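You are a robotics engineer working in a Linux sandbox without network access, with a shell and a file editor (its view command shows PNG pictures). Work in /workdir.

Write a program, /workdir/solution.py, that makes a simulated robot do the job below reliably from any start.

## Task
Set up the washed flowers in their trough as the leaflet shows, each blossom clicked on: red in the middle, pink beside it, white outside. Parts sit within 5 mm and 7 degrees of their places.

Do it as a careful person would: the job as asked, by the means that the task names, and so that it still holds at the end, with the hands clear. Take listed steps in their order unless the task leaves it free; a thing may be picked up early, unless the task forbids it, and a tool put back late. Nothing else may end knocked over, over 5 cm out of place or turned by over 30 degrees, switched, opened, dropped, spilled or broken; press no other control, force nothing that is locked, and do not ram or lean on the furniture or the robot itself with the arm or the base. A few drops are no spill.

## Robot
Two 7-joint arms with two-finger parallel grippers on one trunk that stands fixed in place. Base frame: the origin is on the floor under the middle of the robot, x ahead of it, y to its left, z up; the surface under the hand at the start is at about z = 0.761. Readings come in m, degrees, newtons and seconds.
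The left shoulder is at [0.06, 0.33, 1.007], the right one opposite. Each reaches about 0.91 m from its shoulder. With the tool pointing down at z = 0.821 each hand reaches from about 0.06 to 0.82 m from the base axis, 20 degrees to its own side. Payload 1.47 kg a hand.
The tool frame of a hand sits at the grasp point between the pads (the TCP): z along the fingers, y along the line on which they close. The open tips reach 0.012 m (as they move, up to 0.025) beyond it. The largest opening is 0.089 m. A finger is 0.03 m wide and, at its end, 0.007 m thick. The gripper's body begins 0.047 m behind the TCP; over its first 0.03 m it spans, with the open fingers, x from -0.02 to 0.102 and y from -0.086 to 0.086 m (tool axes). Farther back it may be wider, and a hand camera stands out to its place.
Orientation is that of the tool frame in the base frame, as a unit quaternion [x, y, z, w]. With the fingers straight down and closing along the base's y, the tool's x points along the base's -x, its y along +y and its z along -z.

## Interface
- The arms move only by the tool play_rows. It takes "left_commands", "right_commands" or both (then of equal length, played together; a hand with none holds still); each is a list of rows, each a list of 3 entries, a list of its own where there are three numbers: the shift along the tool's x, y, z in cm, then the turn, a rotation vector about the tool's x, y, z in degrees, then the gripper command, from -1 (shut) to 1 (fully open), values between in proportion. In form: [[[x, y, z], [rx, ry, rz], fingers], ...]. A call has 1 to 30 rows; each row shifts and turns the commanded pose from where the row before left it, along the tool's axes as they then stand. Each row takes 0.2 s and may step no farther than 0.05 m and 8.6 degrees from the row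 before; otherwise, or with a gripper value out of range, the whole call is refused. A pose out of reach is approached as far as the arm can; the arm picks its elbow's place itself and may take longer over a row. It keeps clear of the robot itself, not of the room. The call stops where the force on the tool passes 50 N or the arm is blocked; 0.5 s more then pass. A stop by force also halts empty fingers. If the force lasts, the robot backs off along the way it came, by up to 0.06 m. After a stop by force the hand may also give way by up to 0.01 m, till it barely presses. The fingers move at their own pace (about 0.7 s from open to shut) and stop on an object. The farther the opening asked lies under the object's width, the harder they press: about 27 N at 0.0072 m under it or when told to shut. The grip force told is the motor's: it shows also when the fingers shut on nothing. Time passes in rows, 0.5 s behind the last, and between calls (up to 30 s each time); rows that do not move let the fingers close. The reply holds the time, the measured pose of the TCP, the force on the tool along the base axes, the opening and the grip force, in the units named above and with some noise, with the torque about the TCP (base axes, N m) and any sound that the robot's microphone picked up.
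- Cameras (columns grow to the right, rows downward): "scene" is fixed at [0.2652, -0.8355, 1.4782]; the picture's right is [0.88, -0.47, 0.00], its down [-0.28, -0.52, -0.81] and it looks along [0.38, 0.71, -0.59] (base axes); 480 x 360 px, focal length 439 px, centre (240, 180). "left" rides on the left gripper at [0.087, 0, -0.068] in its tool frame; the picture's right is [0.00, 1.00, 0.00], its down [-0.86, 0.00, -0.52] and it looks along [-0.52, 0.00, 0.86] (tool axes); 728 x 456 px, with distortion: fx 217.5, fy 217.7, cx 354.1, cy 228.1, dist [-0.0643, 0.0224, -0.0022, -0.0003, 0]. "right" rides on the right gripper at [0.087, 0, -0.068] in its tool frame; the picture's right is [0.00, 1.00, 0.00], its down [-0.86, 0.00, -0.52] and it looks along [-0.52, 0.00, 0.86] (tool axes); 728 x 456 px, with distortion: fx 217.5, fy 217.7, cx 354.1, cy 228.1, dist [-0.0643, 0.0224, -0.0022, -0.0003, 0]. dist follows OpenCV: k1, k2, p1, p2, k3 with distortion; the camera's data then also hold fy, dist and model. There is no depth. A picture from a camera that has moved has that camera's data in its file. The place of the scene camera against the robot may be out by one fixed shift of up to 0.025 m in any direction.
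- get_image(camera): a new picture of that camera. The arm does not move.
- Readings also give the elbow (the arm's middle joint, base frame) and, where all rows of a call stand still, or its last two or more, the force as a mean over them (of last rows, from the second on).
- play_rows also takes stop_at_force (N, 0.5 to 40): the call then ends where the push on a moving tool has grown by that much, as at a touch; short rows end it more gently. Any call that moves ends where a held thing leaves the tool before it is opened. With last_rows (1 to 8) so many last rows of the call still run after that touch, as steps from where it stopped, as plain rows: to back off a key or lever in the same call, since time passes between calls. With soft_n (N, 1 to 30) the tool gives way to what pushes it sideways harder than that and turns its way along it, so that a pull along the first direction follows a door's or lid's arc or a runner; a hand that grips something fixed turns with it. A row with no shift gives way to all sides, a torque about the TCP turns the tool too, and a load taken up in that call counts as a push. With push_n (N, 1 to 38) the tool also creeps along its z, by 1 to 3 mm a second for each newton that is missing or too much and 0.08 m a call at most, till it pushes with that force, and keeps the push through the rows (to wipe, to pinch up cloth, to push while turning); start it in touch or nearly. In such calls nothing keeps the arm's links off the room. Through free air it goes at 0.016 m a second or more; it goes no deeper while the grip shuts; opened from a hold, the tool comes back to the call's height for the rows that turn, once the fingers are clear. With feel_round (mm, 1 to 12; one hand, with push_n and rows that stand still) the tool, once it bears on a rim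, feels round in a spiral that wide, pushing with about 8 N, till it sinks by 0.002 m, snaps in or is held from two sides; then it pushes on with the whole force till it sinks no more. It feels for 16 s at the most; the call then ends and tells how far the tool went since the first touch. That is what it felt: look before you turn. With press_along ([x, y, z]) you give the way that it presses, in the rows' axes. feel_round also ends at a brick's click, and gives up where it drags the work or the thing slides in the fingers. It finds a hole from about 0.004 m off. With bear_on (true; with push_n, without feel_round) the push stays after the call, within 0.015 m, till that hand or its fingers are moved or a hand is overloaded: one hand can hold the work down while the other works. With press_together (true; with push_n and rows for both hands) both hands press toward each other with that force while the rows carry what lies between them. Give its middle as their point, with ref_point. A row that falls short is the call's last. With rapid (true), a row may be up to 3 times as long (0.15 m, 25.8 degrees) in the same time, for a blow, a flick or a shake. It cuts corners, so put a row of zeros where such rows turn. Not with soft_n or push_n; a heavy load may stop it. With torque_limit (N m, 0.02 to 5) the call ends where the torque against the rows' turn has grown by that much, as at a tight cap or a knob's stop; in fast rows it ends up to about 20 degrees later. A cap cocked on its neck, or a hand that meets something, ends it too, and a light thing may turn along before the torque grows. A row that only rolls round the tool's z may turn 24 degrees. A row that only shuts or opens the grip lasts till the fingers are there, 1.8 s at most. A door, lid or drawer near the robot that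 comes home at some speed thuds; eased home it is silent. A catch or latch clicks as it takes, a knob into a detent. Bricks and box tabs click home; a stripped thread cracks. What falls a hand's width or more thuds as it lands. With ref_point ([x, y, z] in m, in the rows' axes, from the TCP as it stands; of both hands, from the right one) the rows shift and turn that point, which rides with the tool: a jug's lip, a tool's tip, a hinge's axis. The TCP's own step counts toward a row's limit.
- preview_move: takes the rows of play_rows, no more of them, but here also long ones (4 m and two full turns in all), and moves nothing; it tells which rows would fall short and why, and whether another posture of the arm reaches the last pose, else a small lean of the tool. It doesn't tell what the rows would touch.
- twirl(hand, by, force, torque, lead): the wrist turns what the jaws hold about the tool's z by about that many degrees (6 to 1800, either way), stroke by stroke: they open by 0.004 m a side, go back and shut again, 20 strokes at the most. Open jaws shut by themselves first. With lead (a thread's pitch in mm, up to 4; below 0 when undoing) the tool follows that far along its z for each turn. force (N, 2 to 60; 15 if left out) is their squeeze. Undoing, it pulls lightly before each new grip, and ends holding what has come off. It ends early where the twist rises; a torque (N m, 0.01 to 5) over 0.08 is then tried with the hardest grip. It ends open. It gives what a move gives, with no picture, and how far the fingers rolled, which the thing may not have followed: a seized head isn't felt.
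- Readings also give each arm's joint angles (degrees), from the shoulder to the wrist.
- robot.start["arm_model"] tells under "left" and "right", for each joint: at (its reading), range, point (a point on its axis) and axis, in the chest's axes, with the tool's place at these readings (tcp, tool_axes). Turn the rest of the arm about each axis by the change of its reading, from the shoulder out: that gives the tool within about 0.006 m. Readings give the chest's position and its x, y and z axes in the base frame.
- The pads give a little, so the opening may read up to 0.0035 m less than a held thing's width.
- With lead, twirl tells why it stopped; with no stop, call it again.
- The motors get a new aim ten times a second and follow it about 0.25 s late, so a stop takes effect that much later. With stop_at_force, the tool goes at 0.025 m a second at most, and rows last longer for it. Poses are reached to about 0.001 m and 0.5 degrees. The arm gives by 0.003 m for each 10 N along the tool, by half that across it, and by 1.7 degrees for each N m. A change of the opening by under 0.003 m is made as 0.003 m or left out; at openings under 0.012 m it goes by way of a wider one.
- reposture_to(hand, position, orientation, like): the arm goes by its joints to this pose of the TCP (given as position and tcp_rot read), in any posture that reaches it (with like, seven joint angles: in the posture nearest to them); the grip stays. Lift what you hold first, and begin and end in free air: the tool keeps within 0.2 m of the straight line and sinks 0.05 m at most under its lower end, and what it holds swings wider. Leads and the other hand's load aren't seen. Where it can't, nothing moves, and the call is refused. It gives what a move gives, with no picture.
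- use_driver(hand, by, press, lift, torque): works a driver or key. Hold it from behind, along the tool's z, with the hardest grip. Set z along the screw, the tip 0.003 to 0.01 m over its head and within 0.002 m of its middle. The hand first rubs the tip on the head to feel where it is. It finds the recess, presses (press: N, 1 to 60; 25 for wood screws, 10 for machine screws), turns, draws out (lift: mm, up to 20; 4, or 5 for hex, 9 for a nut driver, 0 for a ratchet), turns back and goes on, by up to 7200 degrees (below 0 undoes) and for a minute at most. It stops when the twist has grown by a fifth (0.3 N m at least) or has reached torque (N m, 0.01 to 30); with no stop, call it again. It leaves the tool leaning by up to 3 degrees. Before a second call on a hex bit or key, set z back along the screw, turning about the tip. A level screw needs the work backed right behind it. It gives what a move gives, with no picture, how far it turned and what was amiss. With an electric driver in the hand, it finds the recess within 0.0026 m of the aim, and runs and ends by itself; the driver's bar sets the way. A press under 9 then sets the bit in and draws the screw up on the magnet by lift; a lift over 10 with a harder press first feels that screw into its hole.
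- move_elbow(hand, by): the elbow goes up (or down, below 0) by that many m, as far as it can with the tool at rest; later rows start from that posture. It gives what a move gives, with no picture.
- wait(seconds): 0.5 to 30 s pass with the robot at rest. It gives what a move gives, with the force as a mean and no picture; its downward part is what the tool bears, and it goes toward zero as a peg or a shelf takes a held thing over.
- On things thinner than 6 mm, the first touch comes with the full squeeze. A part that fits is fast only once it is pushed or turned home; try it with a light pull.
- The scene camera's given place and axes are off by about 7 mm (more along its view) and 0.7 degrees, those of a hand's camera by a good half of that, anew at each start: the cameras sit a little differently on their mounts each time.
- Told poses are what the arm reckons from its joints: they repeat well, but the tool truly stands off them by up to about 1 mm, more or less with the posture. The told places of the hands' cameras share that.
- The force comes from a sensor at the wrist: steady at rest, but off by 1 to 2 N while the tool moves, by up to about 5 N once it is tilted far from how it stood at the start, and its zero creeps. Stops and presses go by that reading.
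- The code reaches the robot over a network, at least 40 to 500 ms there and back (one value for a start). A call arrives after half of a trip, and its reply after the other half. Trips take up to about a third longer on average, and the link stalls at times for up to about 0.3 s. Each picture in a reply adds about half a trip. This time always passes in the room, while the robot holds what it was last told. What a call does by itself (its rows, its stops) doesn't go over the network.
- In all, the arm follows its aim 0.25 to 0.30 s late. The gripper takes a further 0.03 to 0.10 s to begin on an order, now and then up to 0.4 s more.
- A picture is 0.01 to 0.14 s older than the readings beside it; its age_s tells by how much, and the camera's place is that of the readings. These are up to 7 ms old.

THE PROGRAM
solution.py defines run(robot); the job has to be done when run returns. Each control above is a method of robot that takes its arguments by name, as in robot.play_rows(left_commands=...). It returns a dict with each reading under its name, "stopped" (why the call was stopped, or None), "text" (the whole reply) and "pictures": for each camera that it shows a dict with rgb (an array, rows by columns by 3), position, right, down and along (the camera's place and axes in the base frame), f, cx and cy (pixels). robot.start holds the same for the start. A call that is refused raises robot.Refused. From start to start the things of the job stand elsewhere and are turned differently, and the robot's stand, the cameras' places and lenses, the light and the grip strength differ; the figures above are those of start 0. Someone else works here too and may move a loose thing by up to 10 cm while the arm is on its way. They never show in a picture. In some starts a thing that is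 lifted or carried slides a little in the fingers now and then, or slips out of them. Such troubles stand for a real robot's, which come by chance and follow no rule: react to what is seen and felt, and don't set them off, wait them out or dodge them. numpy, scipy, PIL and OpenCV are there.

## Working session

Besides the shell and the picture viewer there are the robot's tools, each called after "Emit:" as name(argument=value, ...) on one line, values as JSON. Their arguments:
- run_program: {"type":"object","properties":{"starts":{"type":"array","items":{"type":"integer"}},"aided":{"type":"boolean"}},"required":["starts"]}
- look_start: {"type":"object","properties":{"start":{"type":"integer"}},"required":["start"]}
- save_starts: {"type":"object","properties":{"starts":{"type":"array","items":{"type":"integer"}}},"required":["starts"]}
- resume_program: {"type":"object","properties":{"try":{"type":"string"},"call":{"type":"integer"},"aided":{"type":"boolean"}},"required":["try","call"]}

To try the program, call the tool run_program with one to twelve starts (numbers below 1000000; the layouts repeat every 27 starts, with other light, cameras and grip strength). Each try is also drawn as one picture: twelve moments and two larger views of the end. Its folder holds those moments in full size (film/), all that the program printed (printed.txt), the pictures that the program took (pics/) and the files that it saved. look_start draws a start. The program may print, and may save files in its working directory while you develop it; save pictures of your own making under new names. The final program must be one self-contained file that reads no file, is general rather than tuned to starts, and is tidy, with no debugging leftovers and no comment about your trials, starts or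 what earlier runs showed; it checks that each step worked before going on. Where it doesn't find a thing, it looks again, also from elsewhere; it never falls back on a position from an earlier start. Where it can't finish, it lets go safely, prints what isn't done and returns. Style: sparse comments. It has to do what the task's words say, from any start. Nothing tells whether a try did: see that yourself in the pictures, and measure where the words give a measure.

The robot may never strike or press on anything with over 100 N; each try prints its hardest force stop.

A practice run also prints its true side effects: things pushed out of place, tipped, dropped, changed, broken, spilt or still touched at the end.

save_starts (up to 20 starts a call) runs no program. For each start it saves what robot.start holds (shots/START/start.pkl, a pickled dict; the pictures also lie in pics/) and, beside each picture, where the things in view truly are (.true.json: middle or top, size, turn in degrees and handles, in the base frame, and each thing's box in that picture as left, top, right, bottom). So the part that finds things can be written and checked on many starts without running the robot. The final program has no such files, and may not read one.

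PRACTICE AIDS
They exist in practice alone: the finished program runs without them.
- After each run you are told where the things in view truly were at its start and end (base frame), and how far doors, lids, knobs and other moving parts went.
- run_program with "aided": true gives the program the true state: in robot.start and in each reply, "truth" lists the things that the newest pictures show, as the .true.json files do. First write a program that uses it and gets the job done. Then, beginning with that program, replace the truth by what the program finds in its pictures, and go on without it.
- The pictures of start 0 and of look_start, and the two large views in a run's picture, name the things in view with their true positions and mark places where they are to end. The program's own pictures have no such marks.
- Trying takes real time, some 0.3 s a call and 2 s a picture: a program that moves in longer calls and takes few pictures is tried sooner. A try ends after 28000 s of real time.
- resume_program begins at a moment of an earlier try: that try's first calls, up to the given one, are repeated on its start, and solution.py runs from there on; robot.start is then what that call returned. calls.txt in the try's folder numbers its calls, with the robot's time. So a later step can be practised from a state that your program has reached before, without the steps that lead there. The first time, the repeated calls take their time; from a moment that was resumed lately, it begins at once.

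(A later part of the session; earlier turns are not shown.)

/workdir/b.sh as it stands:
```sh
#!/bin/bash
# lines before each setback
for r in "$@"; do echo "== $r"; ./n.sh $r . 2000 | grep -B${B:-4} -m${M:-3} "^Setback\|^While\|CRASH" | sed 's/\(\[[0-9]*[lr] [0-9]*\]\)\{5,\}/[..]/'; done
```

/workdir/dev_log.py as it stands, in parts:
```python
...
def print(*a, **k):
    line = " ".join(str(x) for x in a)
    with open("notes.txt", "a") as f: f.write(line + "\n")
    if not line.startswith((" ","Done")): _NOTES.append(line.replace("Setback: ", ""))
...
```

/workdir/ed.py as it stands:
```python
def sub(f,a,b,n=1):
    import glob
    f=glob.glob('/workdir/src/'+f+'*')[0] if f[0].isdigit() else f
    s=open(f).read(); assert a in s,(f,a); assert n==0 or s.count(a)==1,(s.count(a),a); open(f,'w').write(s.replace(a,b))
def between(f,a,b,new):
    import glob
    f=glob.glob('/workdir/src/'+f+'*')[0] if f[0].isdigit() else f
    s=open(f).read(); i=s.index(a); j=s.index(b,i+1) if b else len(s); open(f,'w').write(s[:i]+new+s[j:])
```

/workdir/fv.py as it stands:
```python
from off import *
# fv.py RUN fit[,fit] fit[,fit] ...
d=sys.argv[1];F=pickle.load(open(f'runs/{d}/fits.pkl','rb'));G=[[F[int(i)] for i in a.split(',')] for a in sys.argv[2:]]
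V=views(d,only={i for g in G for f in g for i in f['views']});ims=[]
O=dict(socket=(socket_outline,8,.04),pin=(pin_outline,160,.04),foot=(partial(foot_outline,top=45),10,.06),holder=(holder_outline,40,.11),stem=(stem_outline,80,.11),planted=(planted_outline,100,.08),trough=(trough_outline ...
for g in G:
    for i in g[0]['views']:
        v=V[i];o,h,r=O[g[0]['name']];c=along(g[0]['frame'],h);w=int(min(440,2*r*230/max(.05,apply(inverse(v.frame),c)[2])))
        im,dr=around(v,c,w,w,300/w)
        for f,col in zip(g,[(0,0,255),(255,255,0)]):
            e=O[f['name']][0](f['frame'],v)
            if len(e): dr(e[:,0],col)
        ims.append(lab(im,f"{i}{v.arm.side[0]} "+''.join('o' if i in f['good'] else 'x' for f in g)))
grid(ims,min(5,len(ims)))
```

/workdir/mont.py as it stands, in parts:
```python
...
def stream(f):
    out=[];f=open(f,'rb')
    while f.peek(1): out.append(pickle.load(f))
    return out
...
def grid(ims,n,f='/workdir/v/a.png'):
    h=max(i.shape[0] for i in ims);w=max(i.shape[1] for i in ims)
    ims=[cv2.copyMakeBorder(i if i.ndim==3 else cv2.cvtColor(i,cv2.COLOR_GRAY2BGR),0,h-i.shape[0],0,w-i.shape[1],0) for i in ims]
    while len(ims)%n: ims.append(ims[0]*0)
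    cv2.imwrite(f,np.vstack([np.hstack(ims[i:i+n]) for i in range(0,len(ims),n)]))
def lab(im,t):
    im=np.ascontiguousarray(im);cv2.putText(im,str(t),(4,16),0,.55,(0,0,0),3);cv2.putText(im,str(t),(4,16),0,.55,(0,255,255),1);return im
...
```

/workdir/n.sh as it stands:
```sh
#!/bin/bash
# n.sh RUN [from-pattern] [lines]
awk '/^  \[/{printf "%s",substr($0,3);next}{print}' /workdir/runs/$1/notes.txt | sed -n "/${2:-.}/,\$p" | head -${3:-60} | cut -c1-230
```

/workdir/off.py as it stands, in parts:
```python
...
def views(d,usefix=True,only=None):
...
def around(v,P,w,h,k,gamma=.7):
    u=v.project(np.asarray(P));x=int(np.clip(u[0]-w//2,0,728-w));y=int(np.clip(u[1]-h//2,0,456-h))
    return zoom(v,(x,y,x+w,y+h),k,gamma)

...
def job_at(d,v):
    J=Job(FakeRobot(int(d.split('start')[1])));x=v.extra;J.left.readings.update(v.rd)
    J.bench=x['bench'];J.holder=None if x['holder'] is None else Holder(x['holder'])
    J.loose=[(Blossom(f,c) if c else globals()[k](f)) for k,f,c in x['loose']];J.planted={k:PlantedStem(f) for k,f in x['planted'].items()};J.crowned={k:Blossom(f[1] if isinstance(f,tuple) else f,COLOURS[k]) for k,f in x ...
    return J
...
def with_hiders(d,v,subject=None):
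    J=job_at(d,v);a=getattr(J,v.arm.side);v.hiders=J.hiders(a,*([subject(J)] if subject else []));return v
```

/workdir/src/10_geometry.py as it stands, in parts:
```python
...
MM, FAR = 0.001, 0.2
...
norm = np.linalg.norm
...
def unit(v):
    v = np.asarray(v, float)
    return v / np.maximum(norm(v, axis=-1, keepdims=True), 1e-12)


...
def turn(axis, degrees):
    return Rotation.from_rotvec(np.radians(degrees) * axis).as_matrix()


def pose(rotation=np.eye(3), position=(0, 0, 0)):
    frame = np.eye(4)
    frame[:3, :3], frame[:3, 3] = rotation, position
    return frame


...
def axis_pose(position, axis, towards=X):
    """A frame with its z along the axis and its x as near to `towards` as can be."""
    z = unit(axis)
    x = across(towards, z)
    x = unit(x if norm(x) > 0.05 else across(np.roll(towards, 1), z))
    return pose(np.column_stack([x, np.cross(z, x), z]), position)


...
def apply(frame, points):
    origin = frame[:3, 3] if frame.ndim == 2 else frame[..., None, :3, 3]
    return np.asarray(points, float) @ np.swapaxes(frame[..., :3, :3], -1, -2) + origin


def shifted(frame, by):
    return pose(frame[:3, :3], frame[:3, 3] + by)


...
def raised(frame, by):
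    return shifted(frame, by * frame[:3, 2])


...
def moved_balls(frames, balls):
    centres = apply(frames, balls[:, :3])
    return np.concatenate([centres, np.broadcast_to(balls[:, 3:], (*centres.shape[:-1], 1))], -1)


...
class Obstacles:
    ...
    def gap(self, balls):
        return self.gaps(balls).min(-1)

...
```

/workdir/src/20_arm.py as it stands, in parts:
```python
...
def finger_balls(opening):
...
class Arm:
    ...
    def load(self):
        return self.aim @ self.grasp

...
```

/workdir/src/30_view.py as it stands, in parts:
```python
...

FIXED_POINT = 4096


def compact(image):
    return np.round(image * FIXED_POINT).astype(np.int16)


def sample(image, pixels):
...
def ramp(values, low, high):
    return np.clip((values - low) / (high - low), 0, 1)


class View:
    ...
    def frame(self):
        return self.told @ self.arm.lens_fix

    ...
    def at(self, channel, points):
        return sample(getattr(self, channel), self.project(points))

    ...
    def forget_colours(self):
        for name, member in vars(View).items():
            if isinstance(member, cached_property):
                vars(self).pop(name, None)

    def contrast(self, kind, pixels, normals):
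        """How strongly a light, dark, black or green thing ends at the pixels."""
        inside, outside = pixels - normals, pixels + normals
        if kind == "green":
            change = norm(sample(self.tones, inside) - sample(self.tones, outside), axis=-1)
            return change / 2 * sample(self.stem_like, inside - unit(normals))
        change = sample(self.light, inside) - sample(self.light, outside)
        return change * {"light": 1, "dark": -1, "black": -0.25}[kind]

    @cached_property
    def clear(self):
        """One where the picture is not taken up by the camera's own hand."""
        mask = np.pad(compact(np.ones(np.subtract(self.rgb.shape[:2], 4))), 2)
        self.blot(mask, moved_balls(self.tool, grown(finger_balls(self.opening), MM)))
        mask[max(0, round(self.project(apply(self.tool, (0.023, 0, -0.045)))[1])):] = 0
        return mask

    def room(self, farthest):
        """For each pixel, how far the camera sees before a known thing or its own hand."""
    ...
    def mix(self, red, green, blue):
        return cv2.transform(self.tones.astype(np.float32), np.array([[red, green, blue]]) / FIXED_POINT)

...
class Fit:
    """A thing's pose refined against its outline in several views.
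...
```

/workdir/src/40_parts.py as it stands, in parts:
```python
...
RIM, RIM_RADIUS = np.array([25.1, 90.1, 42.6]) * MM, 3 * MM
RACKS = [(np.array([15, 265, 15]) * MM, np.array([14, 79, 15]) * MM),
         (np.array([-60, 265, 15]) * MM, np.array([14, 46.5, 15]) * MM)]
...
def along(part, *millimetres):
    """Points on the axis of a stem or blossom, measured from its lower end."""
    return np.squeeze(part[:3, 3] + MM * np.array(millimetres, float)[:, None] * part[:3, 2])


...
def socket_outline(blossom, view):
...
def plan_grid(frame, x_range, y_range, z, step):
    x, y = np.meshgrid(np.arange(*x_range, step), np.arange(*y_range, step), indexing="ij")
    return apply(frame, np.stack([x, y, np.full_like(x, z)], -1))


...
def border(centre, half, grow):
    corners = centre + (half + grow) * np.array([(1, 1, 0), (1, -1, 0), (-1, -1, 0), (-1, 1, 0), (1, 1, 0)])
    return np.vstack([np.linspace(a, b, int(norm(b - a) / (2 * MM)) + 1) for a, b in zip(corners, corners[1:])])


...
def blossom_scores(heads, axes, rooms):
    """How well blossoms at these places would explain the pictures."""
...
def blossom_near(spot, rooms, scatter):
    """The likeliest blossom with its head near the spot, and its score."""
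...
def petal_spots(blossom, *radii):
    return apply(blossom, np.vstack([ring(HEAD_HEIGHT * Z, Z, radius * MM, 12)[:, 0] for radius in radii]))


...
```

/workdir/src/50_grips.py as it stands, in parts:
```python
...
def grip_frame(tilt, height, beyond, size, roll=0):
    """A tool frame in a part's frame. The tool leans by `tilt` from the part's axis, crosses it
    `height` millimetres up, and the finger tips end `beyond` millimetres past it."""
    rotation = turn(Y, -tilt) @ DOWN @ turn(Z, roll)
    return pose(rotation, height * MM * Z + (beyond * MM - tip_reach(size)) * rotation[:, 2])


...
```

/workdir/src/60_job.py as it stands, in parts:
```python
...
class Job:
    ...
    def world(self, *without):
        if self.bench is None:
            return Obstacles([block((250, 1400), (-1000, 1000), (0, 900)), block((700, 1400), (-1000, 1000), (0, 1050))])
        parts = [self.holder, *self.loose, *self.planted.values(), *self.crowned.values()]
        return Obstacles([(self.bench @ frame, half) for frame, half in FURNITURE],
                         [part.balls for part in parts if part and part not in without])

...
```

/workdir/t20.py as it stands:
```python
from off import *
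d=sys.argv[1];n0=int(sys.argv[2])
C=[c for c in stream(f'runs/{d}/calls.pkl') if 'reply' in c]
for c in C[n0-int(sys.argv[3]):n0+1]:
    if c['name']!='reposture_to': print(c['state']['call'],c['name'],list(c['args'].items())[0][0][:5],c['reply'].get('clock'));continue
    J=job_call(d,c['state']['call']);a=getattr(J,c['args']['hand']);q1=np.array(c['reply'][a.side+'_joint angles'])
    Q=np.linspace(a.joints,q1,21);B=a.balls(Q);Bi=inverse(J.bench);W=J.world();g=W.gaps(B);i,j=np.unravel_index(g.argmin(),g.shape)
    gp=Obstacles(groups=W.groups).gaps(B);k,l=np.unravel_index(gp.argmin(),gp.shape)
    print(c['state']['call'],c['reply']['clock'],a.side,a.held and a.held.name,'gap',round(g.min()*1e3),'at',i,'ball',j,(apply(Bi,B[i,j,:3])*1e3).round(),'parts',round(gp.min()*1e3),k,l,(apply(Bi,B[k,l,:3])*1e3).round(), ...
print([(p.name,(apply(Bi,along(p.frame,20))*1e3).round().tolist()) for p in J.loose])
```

```bash
cd /workdir && cat > t22.py <<'E'
from off import *
import os
from multiprocessing import Pool
def one(d):
    F=pickle.load(open(f'runs/{d}/fits.pkl','rb'));F=[f for f in F if f['name'] in('socket','pin') and f['support']>.45 and len(f['views'])<6 and f['spread'][0]!=3]
    V=views(d,only={i for f in F for i in f['views']});out=[]
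    if not F: return out
    B=V[F[0]['views'][0]].extra['bench']
    for side in('left','right'):
        W=[v for v in V[1:19] if v.arm.side==side and v.opening<.015]
        def tint(C): C=np.vstack(C)+1.;C=C[C.max(1)<240];return np.median(C/C.mean(1,keepdims=True),0)
        P=apply(B,border(RIM*Z,RIM*[1,1,0],0));Q=plan_grid(B,(-.17,.05),(-.36,.36),0,.016).reshape(-1,3)
        fing=np.array([(.012,s*y,z) for s in(-1,1) for y,z in((.012,0),(.012,-.01),(.015,-.02),(.02,-.03),(.026,-.038))])
        T=[tint([v.at('rgb',X_)[v.at('clear',X_)>.99] for v in W]) for X_ in(Q,P)]+[tint([v.at('rgb',apply(v.tool,fing)) for v in W]),tint([v.rgb[::8,::8].reshape(-1,3) for v in W])]
        C=[V[i].at('rgb',along(f['frame'],*((3,5,7) if f['name']=='socket' else (143,146,155)))).mean(0) for f in F for i in f['views'] if V[i].arm.side==side]
        if len(C)>6: out.append((d,side,np.array(T),np.array(C)))
    return out
if __name__=='__main__':
    R=sum(Pool(4).map(one,[d for d in sorted(os.listdir('runs')) if d.startswith(('012','013','015'))]),[]);pickle.dump(R,open('tints.pkl','wb'))
E
nproc; free -g | head -2; time python t22.py; python - <<'E'
from off import *
R=pickle.load(open('tints.pkl','rb'));print(len(R))
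for name,w in dict(none=(0,0,0,0),board=(1,0,0,0),trough=(0,1,0,0),fing=(0,0,1,0),world=(0,0,0,1),bt=(.5,.5,0,0),btf=(1/3,1/3,1/3,0),tf=(0,.5,.5,0)).items():
    S=[];M=[]
    for d,side,T,C in R:
        t=np.exp(np.array(w)@np.log(T));L=np.log(C/t+8);M.append(t);S.append([np.percentile(L[:,1]-L[:,2],25),np.percentile(L[:,0]-L[:,2],25),np.percentile(L[:,1]-L[:,0],25)])
    S=np.array(S);print(name,np.mean(M,0),'mean',S.mean(0),'sd',S.std(0)*100,'min',S.min(0))
E
```

```text
2
               total        used        free      shared  buff/cache   available
Mem:               3           0           3           0           0           3multiprocessing.pool.RemoteTraceback: 
"""
Traceback (most recent call last):
  File "/workdir/t22.py", line 5, in one
    F=pickle.load(open(f'runs/{d}/fits.pkl','rb'));F=[f for f in F if f['name'] in('socket','pin') and f['support']>.45 and len(f['views'])<6 and f['spread'][0]!=3]
                                                                                                       ~^^^^^^^^^^^
KeyError: 'support'
"""

The above exception was the direct cause of the following exception:

Traceback (most recent call last):
  File "/workdir/t22.py", line 19, in <module>
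    R=sum(Pool(4).map(one,[d for d in sorted(os.listdir('runs')) if d.startswith(('012','013','015'))]),[]);pickle.dump(R,open('tints.pkl','wb'))
          ~~~~~~~~~~~^^^^^^^^^^^^^^^^^^^^^^^^^^^^^^^^^^^^^^^^^^^^^^^^^^^^^^^^^^^^^^^^^^^^^^^^^^^^^^^^^^
KeyError: 'support'

real	0m0.669s
user	0m0.776s
sys	0m0.098s
Traceback (most recent call last):
  File "<stdin>", line 2, in <module>
FileNotFoundError: [Errno 2] No such file or directory: 'tints.pkl'
```

```bash
cd /workdir && sed -i "s/f\['support'\]>.45/len(f['good'])>1/; s/Pool(4)/Pool(2)/" t22.py; time python t22.py 2>&1 | tail -3; python - <<'E'
from off import *
R=pickle.load(open('tints.pkl','rb'));print(len(R))
for name,w in dict(none=(0,0,0,0),board=(1,0,0,0),trough=(0,1,0,0),fing=(0,0,1,0),world=(0,0,0,1),bt=(.5,.5,0,0),btf=(1/3,1/3,1/3,0),tf=(0,.5,.5,0)).items():
    S=[];M=[]
    for d,side,T,C in R:
        t=np.exp(np.array(w)@np.log(T));L=np.log(C/t+8);M.append(t);S.append([np.percentile(L[:,1]-L[:,2],25),np.percentile(L[:,0]-L[:,2],25),np.percentile(L[:,1]-L[:,0],25)])
    S=np.array(S);print(name,np.mean(M,0),'mean',S.mean(0),'sd',S.std(0)*100,'min',S.min(0))
E
```

```text
39
none [1. 1. 1.] mean [0.5  0.17 0.24] sd [12.03 12.79  6.55] min [ 0.23 -0.07  0.09]
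board [1.   1.01 0.97] mean [0.46 0.14 0.23] sd [9.14 9.67 3.62] min [0.31 0.01 0.16]
trough [0.95 1.02 1.03] mean [0.51 0.24 0.19] sd [ 9.63 10.16  4.31] min [0.35 0.08 0.12]
fing [0.96 1.01 1.03] mean [0.51 0.23 0.21] sd [10.46 12.74  5.3 ] min [ 0.32 -0.06  0.12]
world [1.01 1.02 0.96] mean [0.45 0.13 0.23] sd [9.3  9.74 3.5 ] min [ 0.31 -0.01  0.17]
bt [0.98 1.01 1.  ] mean [0.49 0.19 0.21] sd [9.33 9.76 3.92] min [0.33 0.05 0.15]
btf [0.97 1.01 1.01] mean [0.5  0.2  0.21] sd [ 9.45 10.23  4.22] min [0.35 0.03 0.14]
tf [0.96 1.01 1.03] mean [0.51 0.23 0.2 ] sd [ 9.78 10.9   4.63] min [0.38 0.03 0.13]
real	0m6.742s
user	0m11.890s
sys	0m0.985s
```

```bash
cd /workdir && cat > e.py <<'E'
from ed import *
sub('30','''sample(self.stem_like, inside - unit(normals))''','''sample(self.greenish, inside - unit(normals))''')
between('30','''    @cached_property
    def stem_like''','''    @cached_property
    def petal_like''','''    def lime(self, leniency):
        """High on stems and blossom sockets, low on the bluer holder."""
        lime = np.minimum(np.minimum(self.mix(0, 1, -1), 1.6 * self.green), self.mix(-5, 5, 0) + 0.3)
        return compact(ramp(lime + leniency, 0.22, 0.42) * ramp(self.warm + leniency, -0.15, 0.05))

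    @cached_property
    def stem_like(self):
        return self.lime(0)

    @cached_property
    def greenish(self):
        return self.lime(LENIENCY)

''')
sub('30','FIXED_POINT = 4096\n','FIXED_POINT = 4096\nLENIENCY = 0.08\n')
E
cat ed.py; python e.py; grep -n "petal_like" src/30_view.py; cat > t23.py <<'E'
import off
from off import *
import os
from multiprocessing import Pool
O=dict(socket=socket_outline,pin=pin_outline,foot=partial(foot_outline,top=45),stem=stem_outline,planted=planted_outline)
def one(d):
    F=pickle.load(open(f'runs/{d}/fits.pkl','rb'));F=[(k,f) for k,f in enumerate(F) if f['name'] in O and len(f['views'])==2]
    V=views(d,only={i for k,f in F for i in f['views']});out=[]
    for k,f in F:
        W=[V[i] for i in f['views']]
        for v in W:
            with_hiders(d,v,lambda J:min([J.holder,*J.loose,*J.planted.values()],key=lambda p:9 if p is None else norm(along(p.frame,150 if f['name']=='socket' and f['spread'][0]==4 else 0)-f['guess'][:3,3])) if f['name']!='foot' else J.holder)
        res=[]
        for l in(0,.05,.09,.13):
            off.LENIENCY=l
            for v in W: vars(v).pop('greenish',None)
            r=Fit(f['guess'],O[f['name']],W,'green',f['spread'],f['pivot']);res.append((r.support,len(r.views),along(r.frame,*{'socket':(0,5),'pin':(155,160),'foot':(0,10)}.get(f['name'],(0,160)))))
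        for v in W: v.forget_colours()
        out.append((d,k,f['name']+str(f['spread'][0]),res))
    return out
if __name__=='__main__':
    R=sum(Pool(2).map(one,[d for d in sorted(os.listdir('runs')) if d.startswith(('013','015'))]),[]);pickle.dump(R,open('len.pkl','wb'))
    for n in sorted({r[2] for r in R}):
        Q=[r for r in R if r[2]==n]
        print(n,len(Q),[(round(float(np.mean([r[3][i][0] for r in Q])),2),sum(r[3][i][1]<2 for r in Q),sum(r[3][i][1]==2 and norm(r[3][i][2]-r[3][0][2],axis=1).max()>.002 for r in Q).item()) for i in range(4)])
E
time python t23.py 2>&1 | tail
```

```text
def sub(f,a,b,n=1):
    import glob
    f=glob.glob('/workdir/src/'+f+'*')[0] if f[0].isdigit() else f
    s=open(f).read(); assert a in s,(f,a); assert n==0 or s.count(a)==1,(s.count(a),a); open(f,'w').write(s.replace(a,b))
def between(f,a,b,new):
    import glob
    f=glob.glob('/workdir/src/'+f+'*')[0] if f[0].isdigit() else f
    s=open(f).read(); i=s.index(a); j=s.index(b,i+1) if b else len(s); open(f,'w').write(s[:i]+new+s[j:])
145:    def petal_like(self):
foot4 179 [(0.74, 3, 0), (0.78, 1, 6), (0.81, 1, 8), (0.83, 1, 11)]
pin2.5 127 [(0.73, 9, 0), (0.76, 6, 7), (0.78, 2, 13), (0.79, 2, 14)]
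planted2.0 108 [(0.72, 2, 0), (0.76, 0, 14), (0.79, 0, 18), (0.82, 0, 22)]
socket3 118 [(0.68, 15, 0), (0.71, 14, 0), (0.73, 13, 0), (0.74, 12, 0)]
socket4 127 [(0.77, 11, 0), (0.81, 8, 5), (0.84, 6, 5), (0.86, 4, 4)]
stem3 178 [(0.78, 4, 0), (0.8, 3, 12), (0.81, 2, 19), (0.82, 2, 28)]
real	1m8.101s
user	2m5.073s
sys	0m2.047s
```

```bash
cd /workdir && python - <<'E'
from off import *
R=pickle.load(open('len.pkl','rb'));ims=[]
Q=[r for r in R if r[2] in('pin2.5','foot4','socket4') and r[3][2][1]==2 and norm(r[3][2][2]-r[3][0][2],axis=1).max()>.002]
print(sorted((r[2][:3],round(float(norm(r[3][2][2]-r[3][0][2],axis=1).max()*1e3),1)) for r in Q))
for d,k,n,res in sorted(Q,key=lambda r:-norm(r[3][2][2]-r[3][0][2],axis=1).max())[:12]:
    f=pickle.load(open(f'runs/{d}/fits.pkl','rb'))[k];V=views(d,only=set(f['views']))
    for i in f['views']:
        im,dr=around(V[i],res[0][2][0],60,60,4)
        for j,col in((0,(0,0,255)),(2,(255,255,0))):
            a,b=res[j][2];F=raised(axis_pose(a,b-a),-.155*(n[0]=='p'));e={'p':pin_outline,'f':partial(foot_outline,top=45),'s':socket_outline}[n[0]](F,V[i]);dr(e[:,0],col)
        ims.append(lab(im,f'{d[9:]} {k}'))
grid(ims,6)
E
```

```text
[('foo', 2.1), ('foo', 2.2), ('foo', 2.2), ('foo', 2.9), ('foo', 3.7), ('foo', 4.1), ('foo', 5.8), ('foo', 6.0), ('pin', 2.0), ('pin', 2.1), ('pin', 2.2), ('pin', 2.3), ('pin', 2.3), ('pin', 2.3), ('pin', 2.3), ('pin', 2.6), ('pin', 2.7), ('pin', 2.8), ('pin', 2.8), ('pin', 3.0), ('pin', 3.8), ('soc', 2.1), ('soc', 3.1), ('soc', 4.1), ('soc', 4.9), ('soc', 5.6)]
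```

View /workdir/v/a.png

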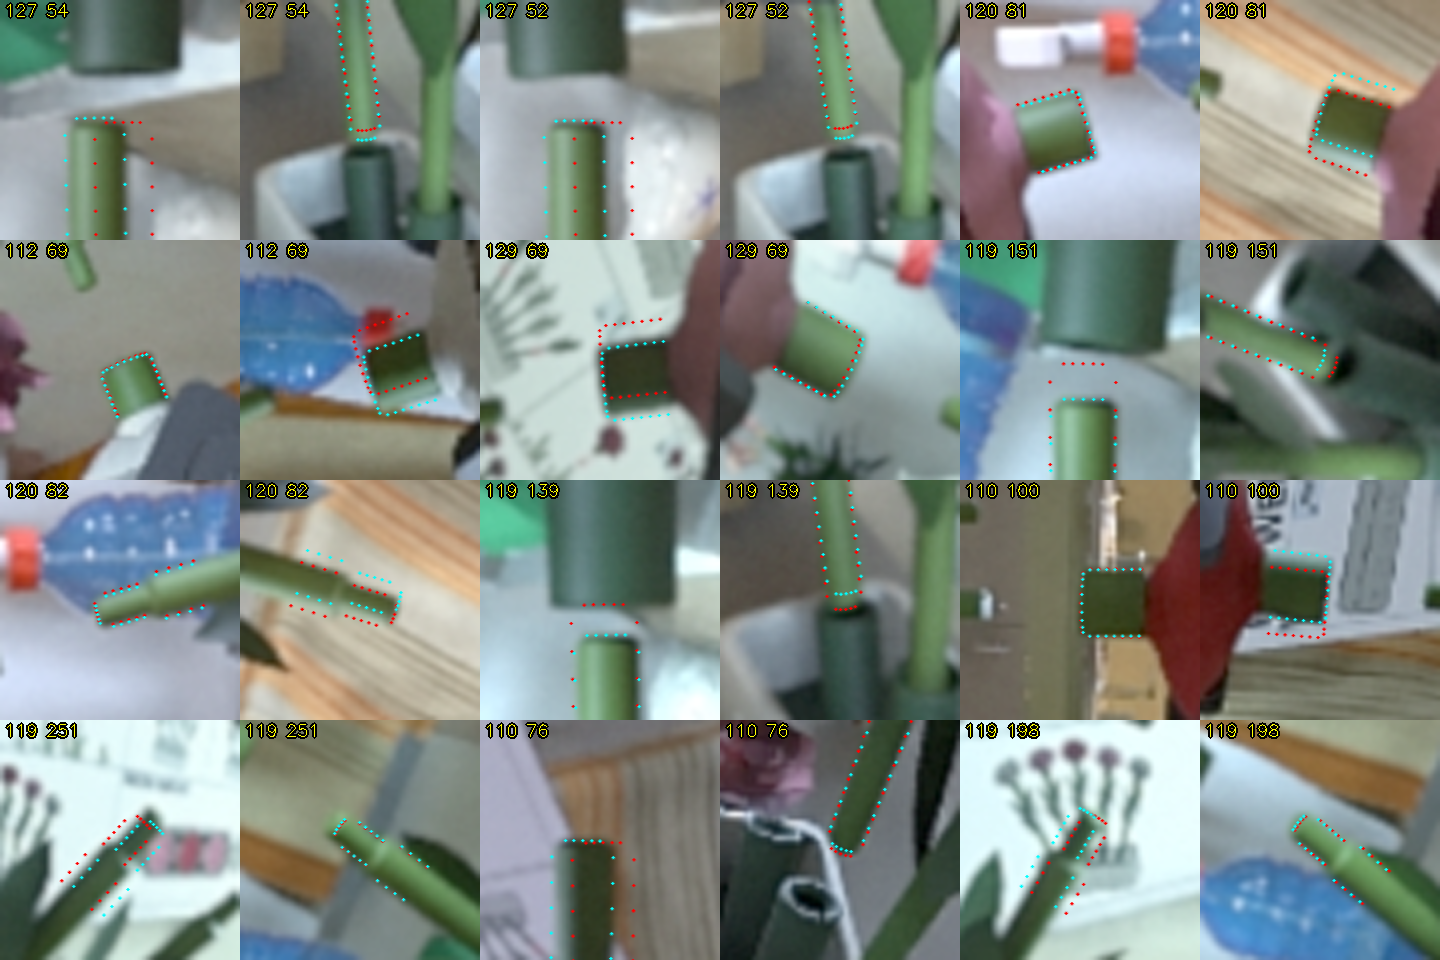

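```bash
cd /workdir && cat > e.py <<'E'
from ed import *
sub('30','LENIENCY = 0.08\n','')
sub('30','LENIENCY','0.1')
E
python e.py; grep -E "choose|took|Setback|Done|stock" runs/015_start119/notes.txt | sed -n 6,40p | cut -c1-110; python fv.py 015_start151 69; cp v/a.png v/b.png; python fv.py 015_start128 41; python - <<'E'
import cv2,numpy as np
cv2.imwrite('v/a.png',np.vstack([cv2.imread('v/b.png'),cv2.imread('v/a.png')]))
E
```

```text
  took left stem 0.008 tilt 74 tip [4.8 0.0 58.6] call 107
Setback: the stem does not stand in its tube.
  stock s3 s2 s3 s2 s39 p3 p3 w4 w5 r4
  choose stem [-122.9 449.6 -4.5 -99.8 294.3 26.3] left ASIDE [2.4 0.5 0.9] call 161
  took left stem 0.008 tilt 90 tip [6.0 0.0 55.0] call 172
  choose stem [-110.0 -109.9 9.8 -110.0 49.9 18.2] right ASIDE [1.4 0.3 0.5] call 177
  took right stem 0.0077 tilt 90 tip [6.0 0.0 55.0] call 189
  choose stem [-110.0 -109.9 9.8 -110.0 49.9 18.2] right ASIDE [0.9 0.2 0.1] call 193
  took right stem 0.008 tilt 90 tip [3.0 0.0 55.0] call 205
  choose stem [-135.0 -109.9 9.8 -135.0 49.9 18.2] right ASIDE [1.4 0.3 0.3] call 209
  took right stem 0.008 tilt 90 tip [3.0 0.0 55.0] call 220
Setback: the stem could not be picked up.
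  stock s1 s3 s2 s1 s39 p10 w2 p3 w5 r5
  choose stem [-133.4 -49.7 4.4 -131.0 109.3 21.6] right ASIDE [1.9 0.8 0.4] call 255
  took right stem 0.008 tilt 90 tip [3.0 0.0 55.0] call 266
  choose stem [-135.0 -109.9 9.8 -135.0 49.9 18.2] right ASIDE [2.3 0.4 0.1] call 270
  took right stem 0.008 tilt 90 tip [3.0 0.0 55.0] call 281
  choose stem [-110.0 -79.9 9.8 -110.0 79.9 18.2] right ASIDE [0.9 0.3 0.4] call 285
  took right stem 0.0077 tilt 90 tip [6.0 0.0 55.0] call 296
  choose stem [-135.0 -49.9 9.8 -135.0 109.9 18.2] right ASIDE [1.6 0.4 0.3] call 300
  took right stem 0.008 tilt 90 tip [3.0 0.0 55.0] call 311
Setback: the stem could not be picked up.
  stock s2 s3 s2 s2 p4 p3 r11 w3 w5
  choose stem [-107.1 -80.8 5.7 -104.2 78.2 23.0] left  [3.1 1.3 0.8] call 347
  took left stem 0.008 tilt 74 tip [6.7 0.0 53.1] call 359
Done: inner left stem.
  choose stem [-198.5 216.2 -4.1 -149.9 365.6 26.5] left  [4.7 3.0 0.2] call 397
  took left stem 0.008 tilt 74 tip [3.4 0.0 59.0] call 408
Done: inner right stem.
  choose stem [44.3 374.6 6.1 124.0 236.0 13.1] left  [6.7 4.5 0.7] call 428
  took left stem 0.0084 tilt 74 tip [3.4 0.0 59.0] call 440
Done: outer left stem.
  choose stem [-89.8 303.1 4.4 -90.3 144.2 22.5] left ASIDE [3.7 2.3 0.3] call 460
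  took left stem 0.008 tilt 90 tip [6.0 0.0 156.0] call 472
  choose stem [-108.9 -12.4 15.0 -109.1 147.4 23.0] left  [1.9 0.3 0.6] call 478
```

View /workdir/v/a.png

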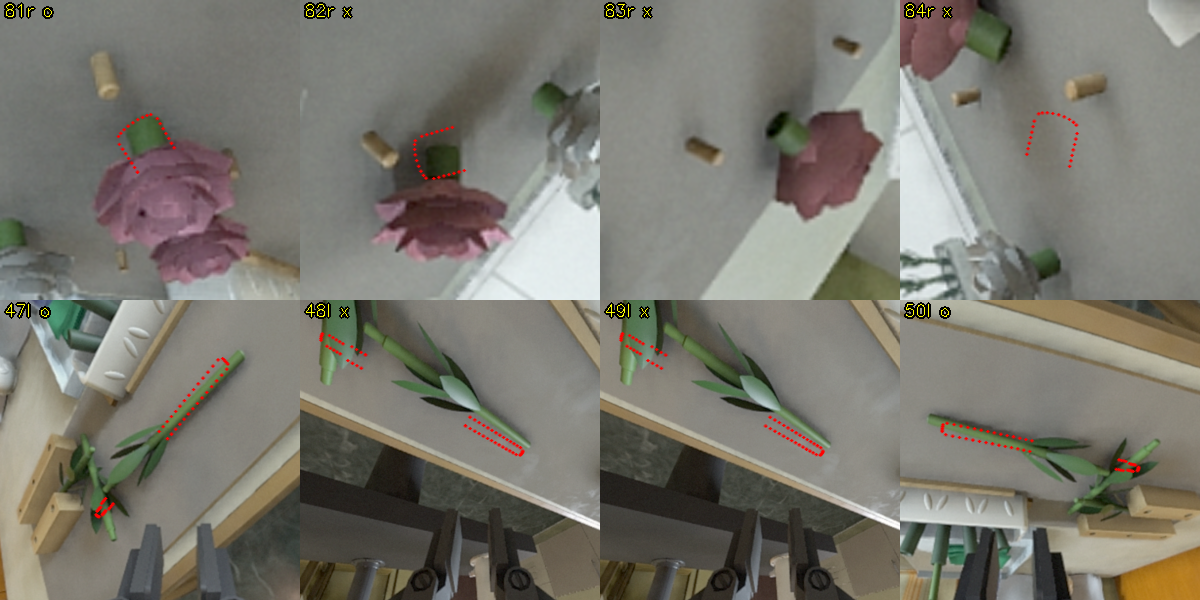

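```bash
cd /workdir && python t20.py 015_start151 $(python -c "
from off import *
print(stream('runs/015_start151/log2.pkl')[83]['extra']['call']-1)") 3 | head -4; B=6 M=1 ./b.sh 015_start110; grep -E "choose|stop" runs/015_start110/notes.txt | tail -14 | cut -c1-100
```

```text
307 get_image camer None
308 558.7 right None gap 28 at 0 ball 18 [-140. -306.   68.] parts 28 0 18 [-140. -306.   68.] end [-269. -153.  135.] 
309 561.7 right None gap 17 at 19 ball 0 [-172. -261.   58.] parts 17 19 0 [-172. -261.   58.] end [-161. -236.   80.] 
310 get_image camer None
== 015_start110
[62l 383][63r 383]  fit56 planted [1.8 3.2 1.2 -0.7 0.9 -0.0] 0.77 62,63
Done: outer left stem.
  choose stem [-21.1 254.3 3.2 17.3 99.7 18.5] left ASIDE [6.5 5.0 0.5] call 205
[64l 399][65l 404]  fit57 stem [-0.5 1.2 -0.8 -0.7 -0.5 -0.0] 0.82 64,65
[66l 411]  fit58 stem [-0.1 -0.6 1.5 0.9 0.2 0.0] 0.63 66
  stop l 414.0 touch  0.0177
Setback: the fingers did not get hold of the stem.
  choose stem [-21.1 254.3 3.2 17.3 99.7 18.5] left ASIDE [6.5 5.0 0.5] call 205
  stop l 414.0 touch  0.0177
  choose stem [-21.5 255.2 3.7 16.6 100.6 19.3] left ASIDE [6.2 4.8 0.6] call 258
  stop l 513.1 touch  0.0177
  choose stem [-21.1 254.8 3.1 15.9 100.1 20.1] left ASIDE [5.8 5.0 0.6] call 308
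  stop l 613.2 touch  0.0177
  choose stem [-21.2 254.8 4.2 16.4 100.1 19.7] left ASIDE [6.7 4.8 0.8] call 357
  stop l 711.5 touch  0.0177
  choose stem [-20.9 254.2 3.2 16.7 99.5 19.3] right ASIDE [7.1 6.3 0.5] call 408
  stop r 822.8 touch  0.0177
  choose stem [-21.0 253.9 3.1 16.8 99.2 19.0] left ASIDE [5.9 4.8 0.6] call 462
  stop l 917.4 touch  0.0177
  choose stem [-20.8 254.7 3.3 16.3 100.0 19.7] left ASIDE [6.8 5.1 0.7] call 516
  stop l 1036.7 touch  0.0177
```

```bash
cd /workdir && python - <<'E'
from off import *
d='015_start110';V=views(d,only={64,65,66});J=job_at(d,V[66]);s=[p for p in J.loose if p.name=='stem'][0];W=J.world(s)
ims=[]
for i in(64,65,66):
    im,dr=around(V[i],along(s.frame,60),330,330,1.5)
    for c,h in RACKS: dr(apply(J.bench,border(c+h*Z,h*[1,1,0],0))[::2])
    dr(along(s.frame,0,160),(255,255,0),r=2);ims.append(im)
grid(ims,3)
for op in(.018,.013):
  for h in(55,25,10,0,-8,156,163,168):
    best=[]
    for tilt in(90,68,112,50,130):
        T=np.array([s.frame@pose(turn(Z,sp))@shifted(grip_frame(tilt,h,b,.008),a*MM*Y) for sp in range(0,360,10) for b in(6,3) for a in((0,3,-3) if op>.015 else (0,))]);T=T[T[:,2,2]<-.05]
        best.append(W.gap(moved_balls(T,finger_balls(op))).max()*1e3)
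    print(op,h,np.round(best,1))
E
```

```text
0.018 55 [-4.7 -7.1 -5.2 -8.6 -6.3]
0.018 25 [-2.3 -4.  -3.9 -6.6 -5.8]
0.018 10 [-1.1 -2.9 -5.5 -6.3 -6.5]
0.018 0 [-1.9 -4.  -6.3 -6.1 -6.3]
0.018 -8 [-2.7 -4.8 -6.3 -6.9 -6.4]
0.018 156 [-5.2 -6.5 -3.6 -6.7 -0.8]
0.018 163 [-4.9 -5.7 -5.7 -7.  -5. ]
0.018 168 [-6.  -6.5 -5.7 -5.6 -5.8]
0.013 55 [-3.4 -5.9 -4.6 -8.3 -6.4]
0.013 25 [-2.2 -4.1 -3.8 -6.2 -6.2]
0.013 10 [-1.6 -3.2 -5.4 -6.3 -6.5]
0.013 0 [-1.8 -3.9 -6.5 -6.1 -6.3]
0.013 -8 [-2.6 -4.8 -6.3 -6.8 -6.4]
0.013 156 [-5.1 -7.8 -3.5 -7.7 -0.6]
0.013 163 [-6.  -6.  -6.  -7.3 -5.1]
0.013 168 [-5.9 -7.1 -6.1 -6.2 -5.9]
```

View /workdir/v/a.png

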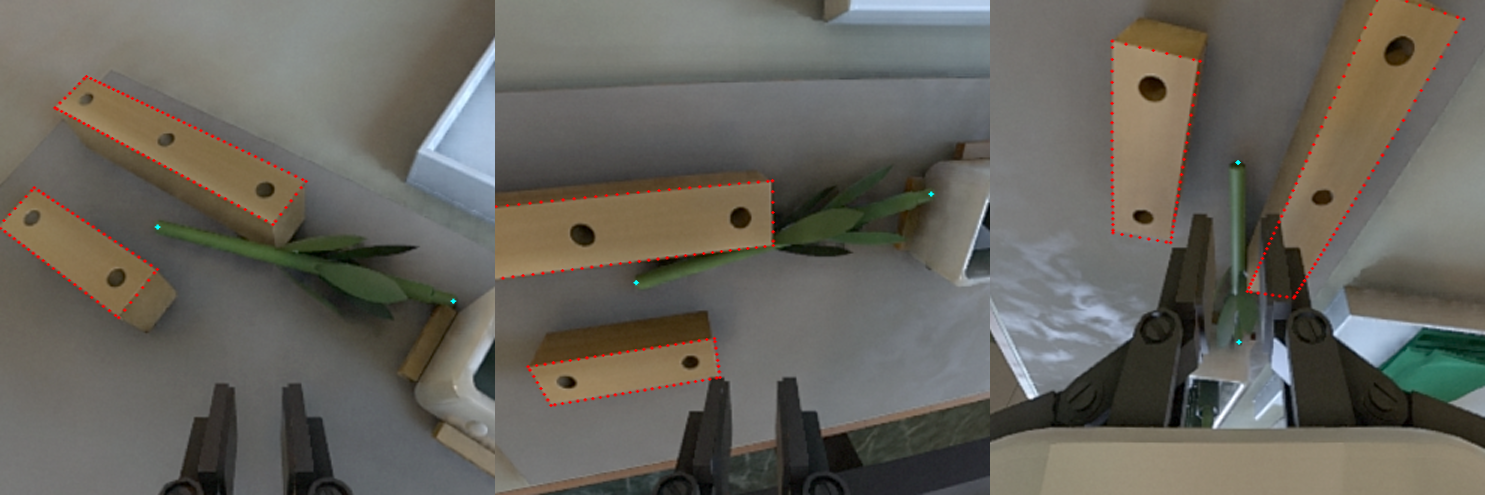

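```bash
cd /workdir && cat > t24.py <<'E'
from off import *
d='015_start132';V=views(d,only=set(range(114,209)));J=job_at(d,V[120]);J.loose=[]
t=[t for t in V[123].truth if t['name']=='white blossom' and t['centre'][2]<.85][0];c=np.array(t['centre']);print(t)
ims=[]
for a,b in((114,129),(129,143),(143,145),(148,162),(162,164),(165,180)):
    rooms=J.rooms(V[a:b]);s,f=blossom_near(c+3*MM*Z,rooms,6*MM)
    H=c-8*MM*Z+np.random.normal(size=(500,3))*3*MM;S=blossom_scores(H,np.tile(-Z,(500,1)),rooms)
    print(a,'found',round(s,2),f[:3,2],(along(f,19)-c)*1e3,'true',S.max().round(2),(H[S.argmax()]-c)*1e3)
F=axis_pose(c+.019*Z,-Z)
for i in(122,124,126,143,144,162,163):
    im,dr=around(V[i],c,90,90,2.3);dr(socket_outline(F,V[i])[:,0]);dr(petal_spots(F,13),(255,0,0));ims.append(im)
for i in(122,124,126,143,144,162,163):
    v=V[i];k=v.rgb;v.rgb=np.dstack([v.petal_like,v.stem_like,v.petal_like])/16.1;ims.append(around(v,c,90,90,2.3)[0])
grid(ims,7)
E
python t24.py
```

```text
{'name': 'white blossom', 'centre': [0.528, -0.274, 0.785], 'size': [0.046, 0.046, 0.038], 'yaw': 39.0, 'tilt': 180, 'foot_top_z': [0.766, 0.804]}
114 found 1.58 [ 0.19 -0.08 -0.98] [ 4.05 -0.62 -8.71] true 1.48 [ -2.88  -1.19 -12.05]
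129 found 1.6 [ 0.22  0.19 -0.96] [ 3.47  1.8  -6.42] true 1.53 [ -2.18   0.06 -14.37]
143 found 1.68 [-0.07 -0.01 -1.  ] [ 1.82 -2.09 11.43] true 1.59 [ 1.45 -3.93 -0.4 ]
148 found 1.66 [-0.25  0.01 -0.97] [-0.73  1.74 -8.65] true 1.53 [ -1.3    2.82 -14.26]
162 found 1.64 [ 0.02  0.02 -1.  ] [ 1.52  0.19 11.83] true 1.57 [ 3.23 -4.3  -8.47]
165 found 1.62 [-0.16 -0.06 -0.99] [-3.91 -1.25 -3.98] true 1.56 [ -0.43  -0.64 -13.03]
```

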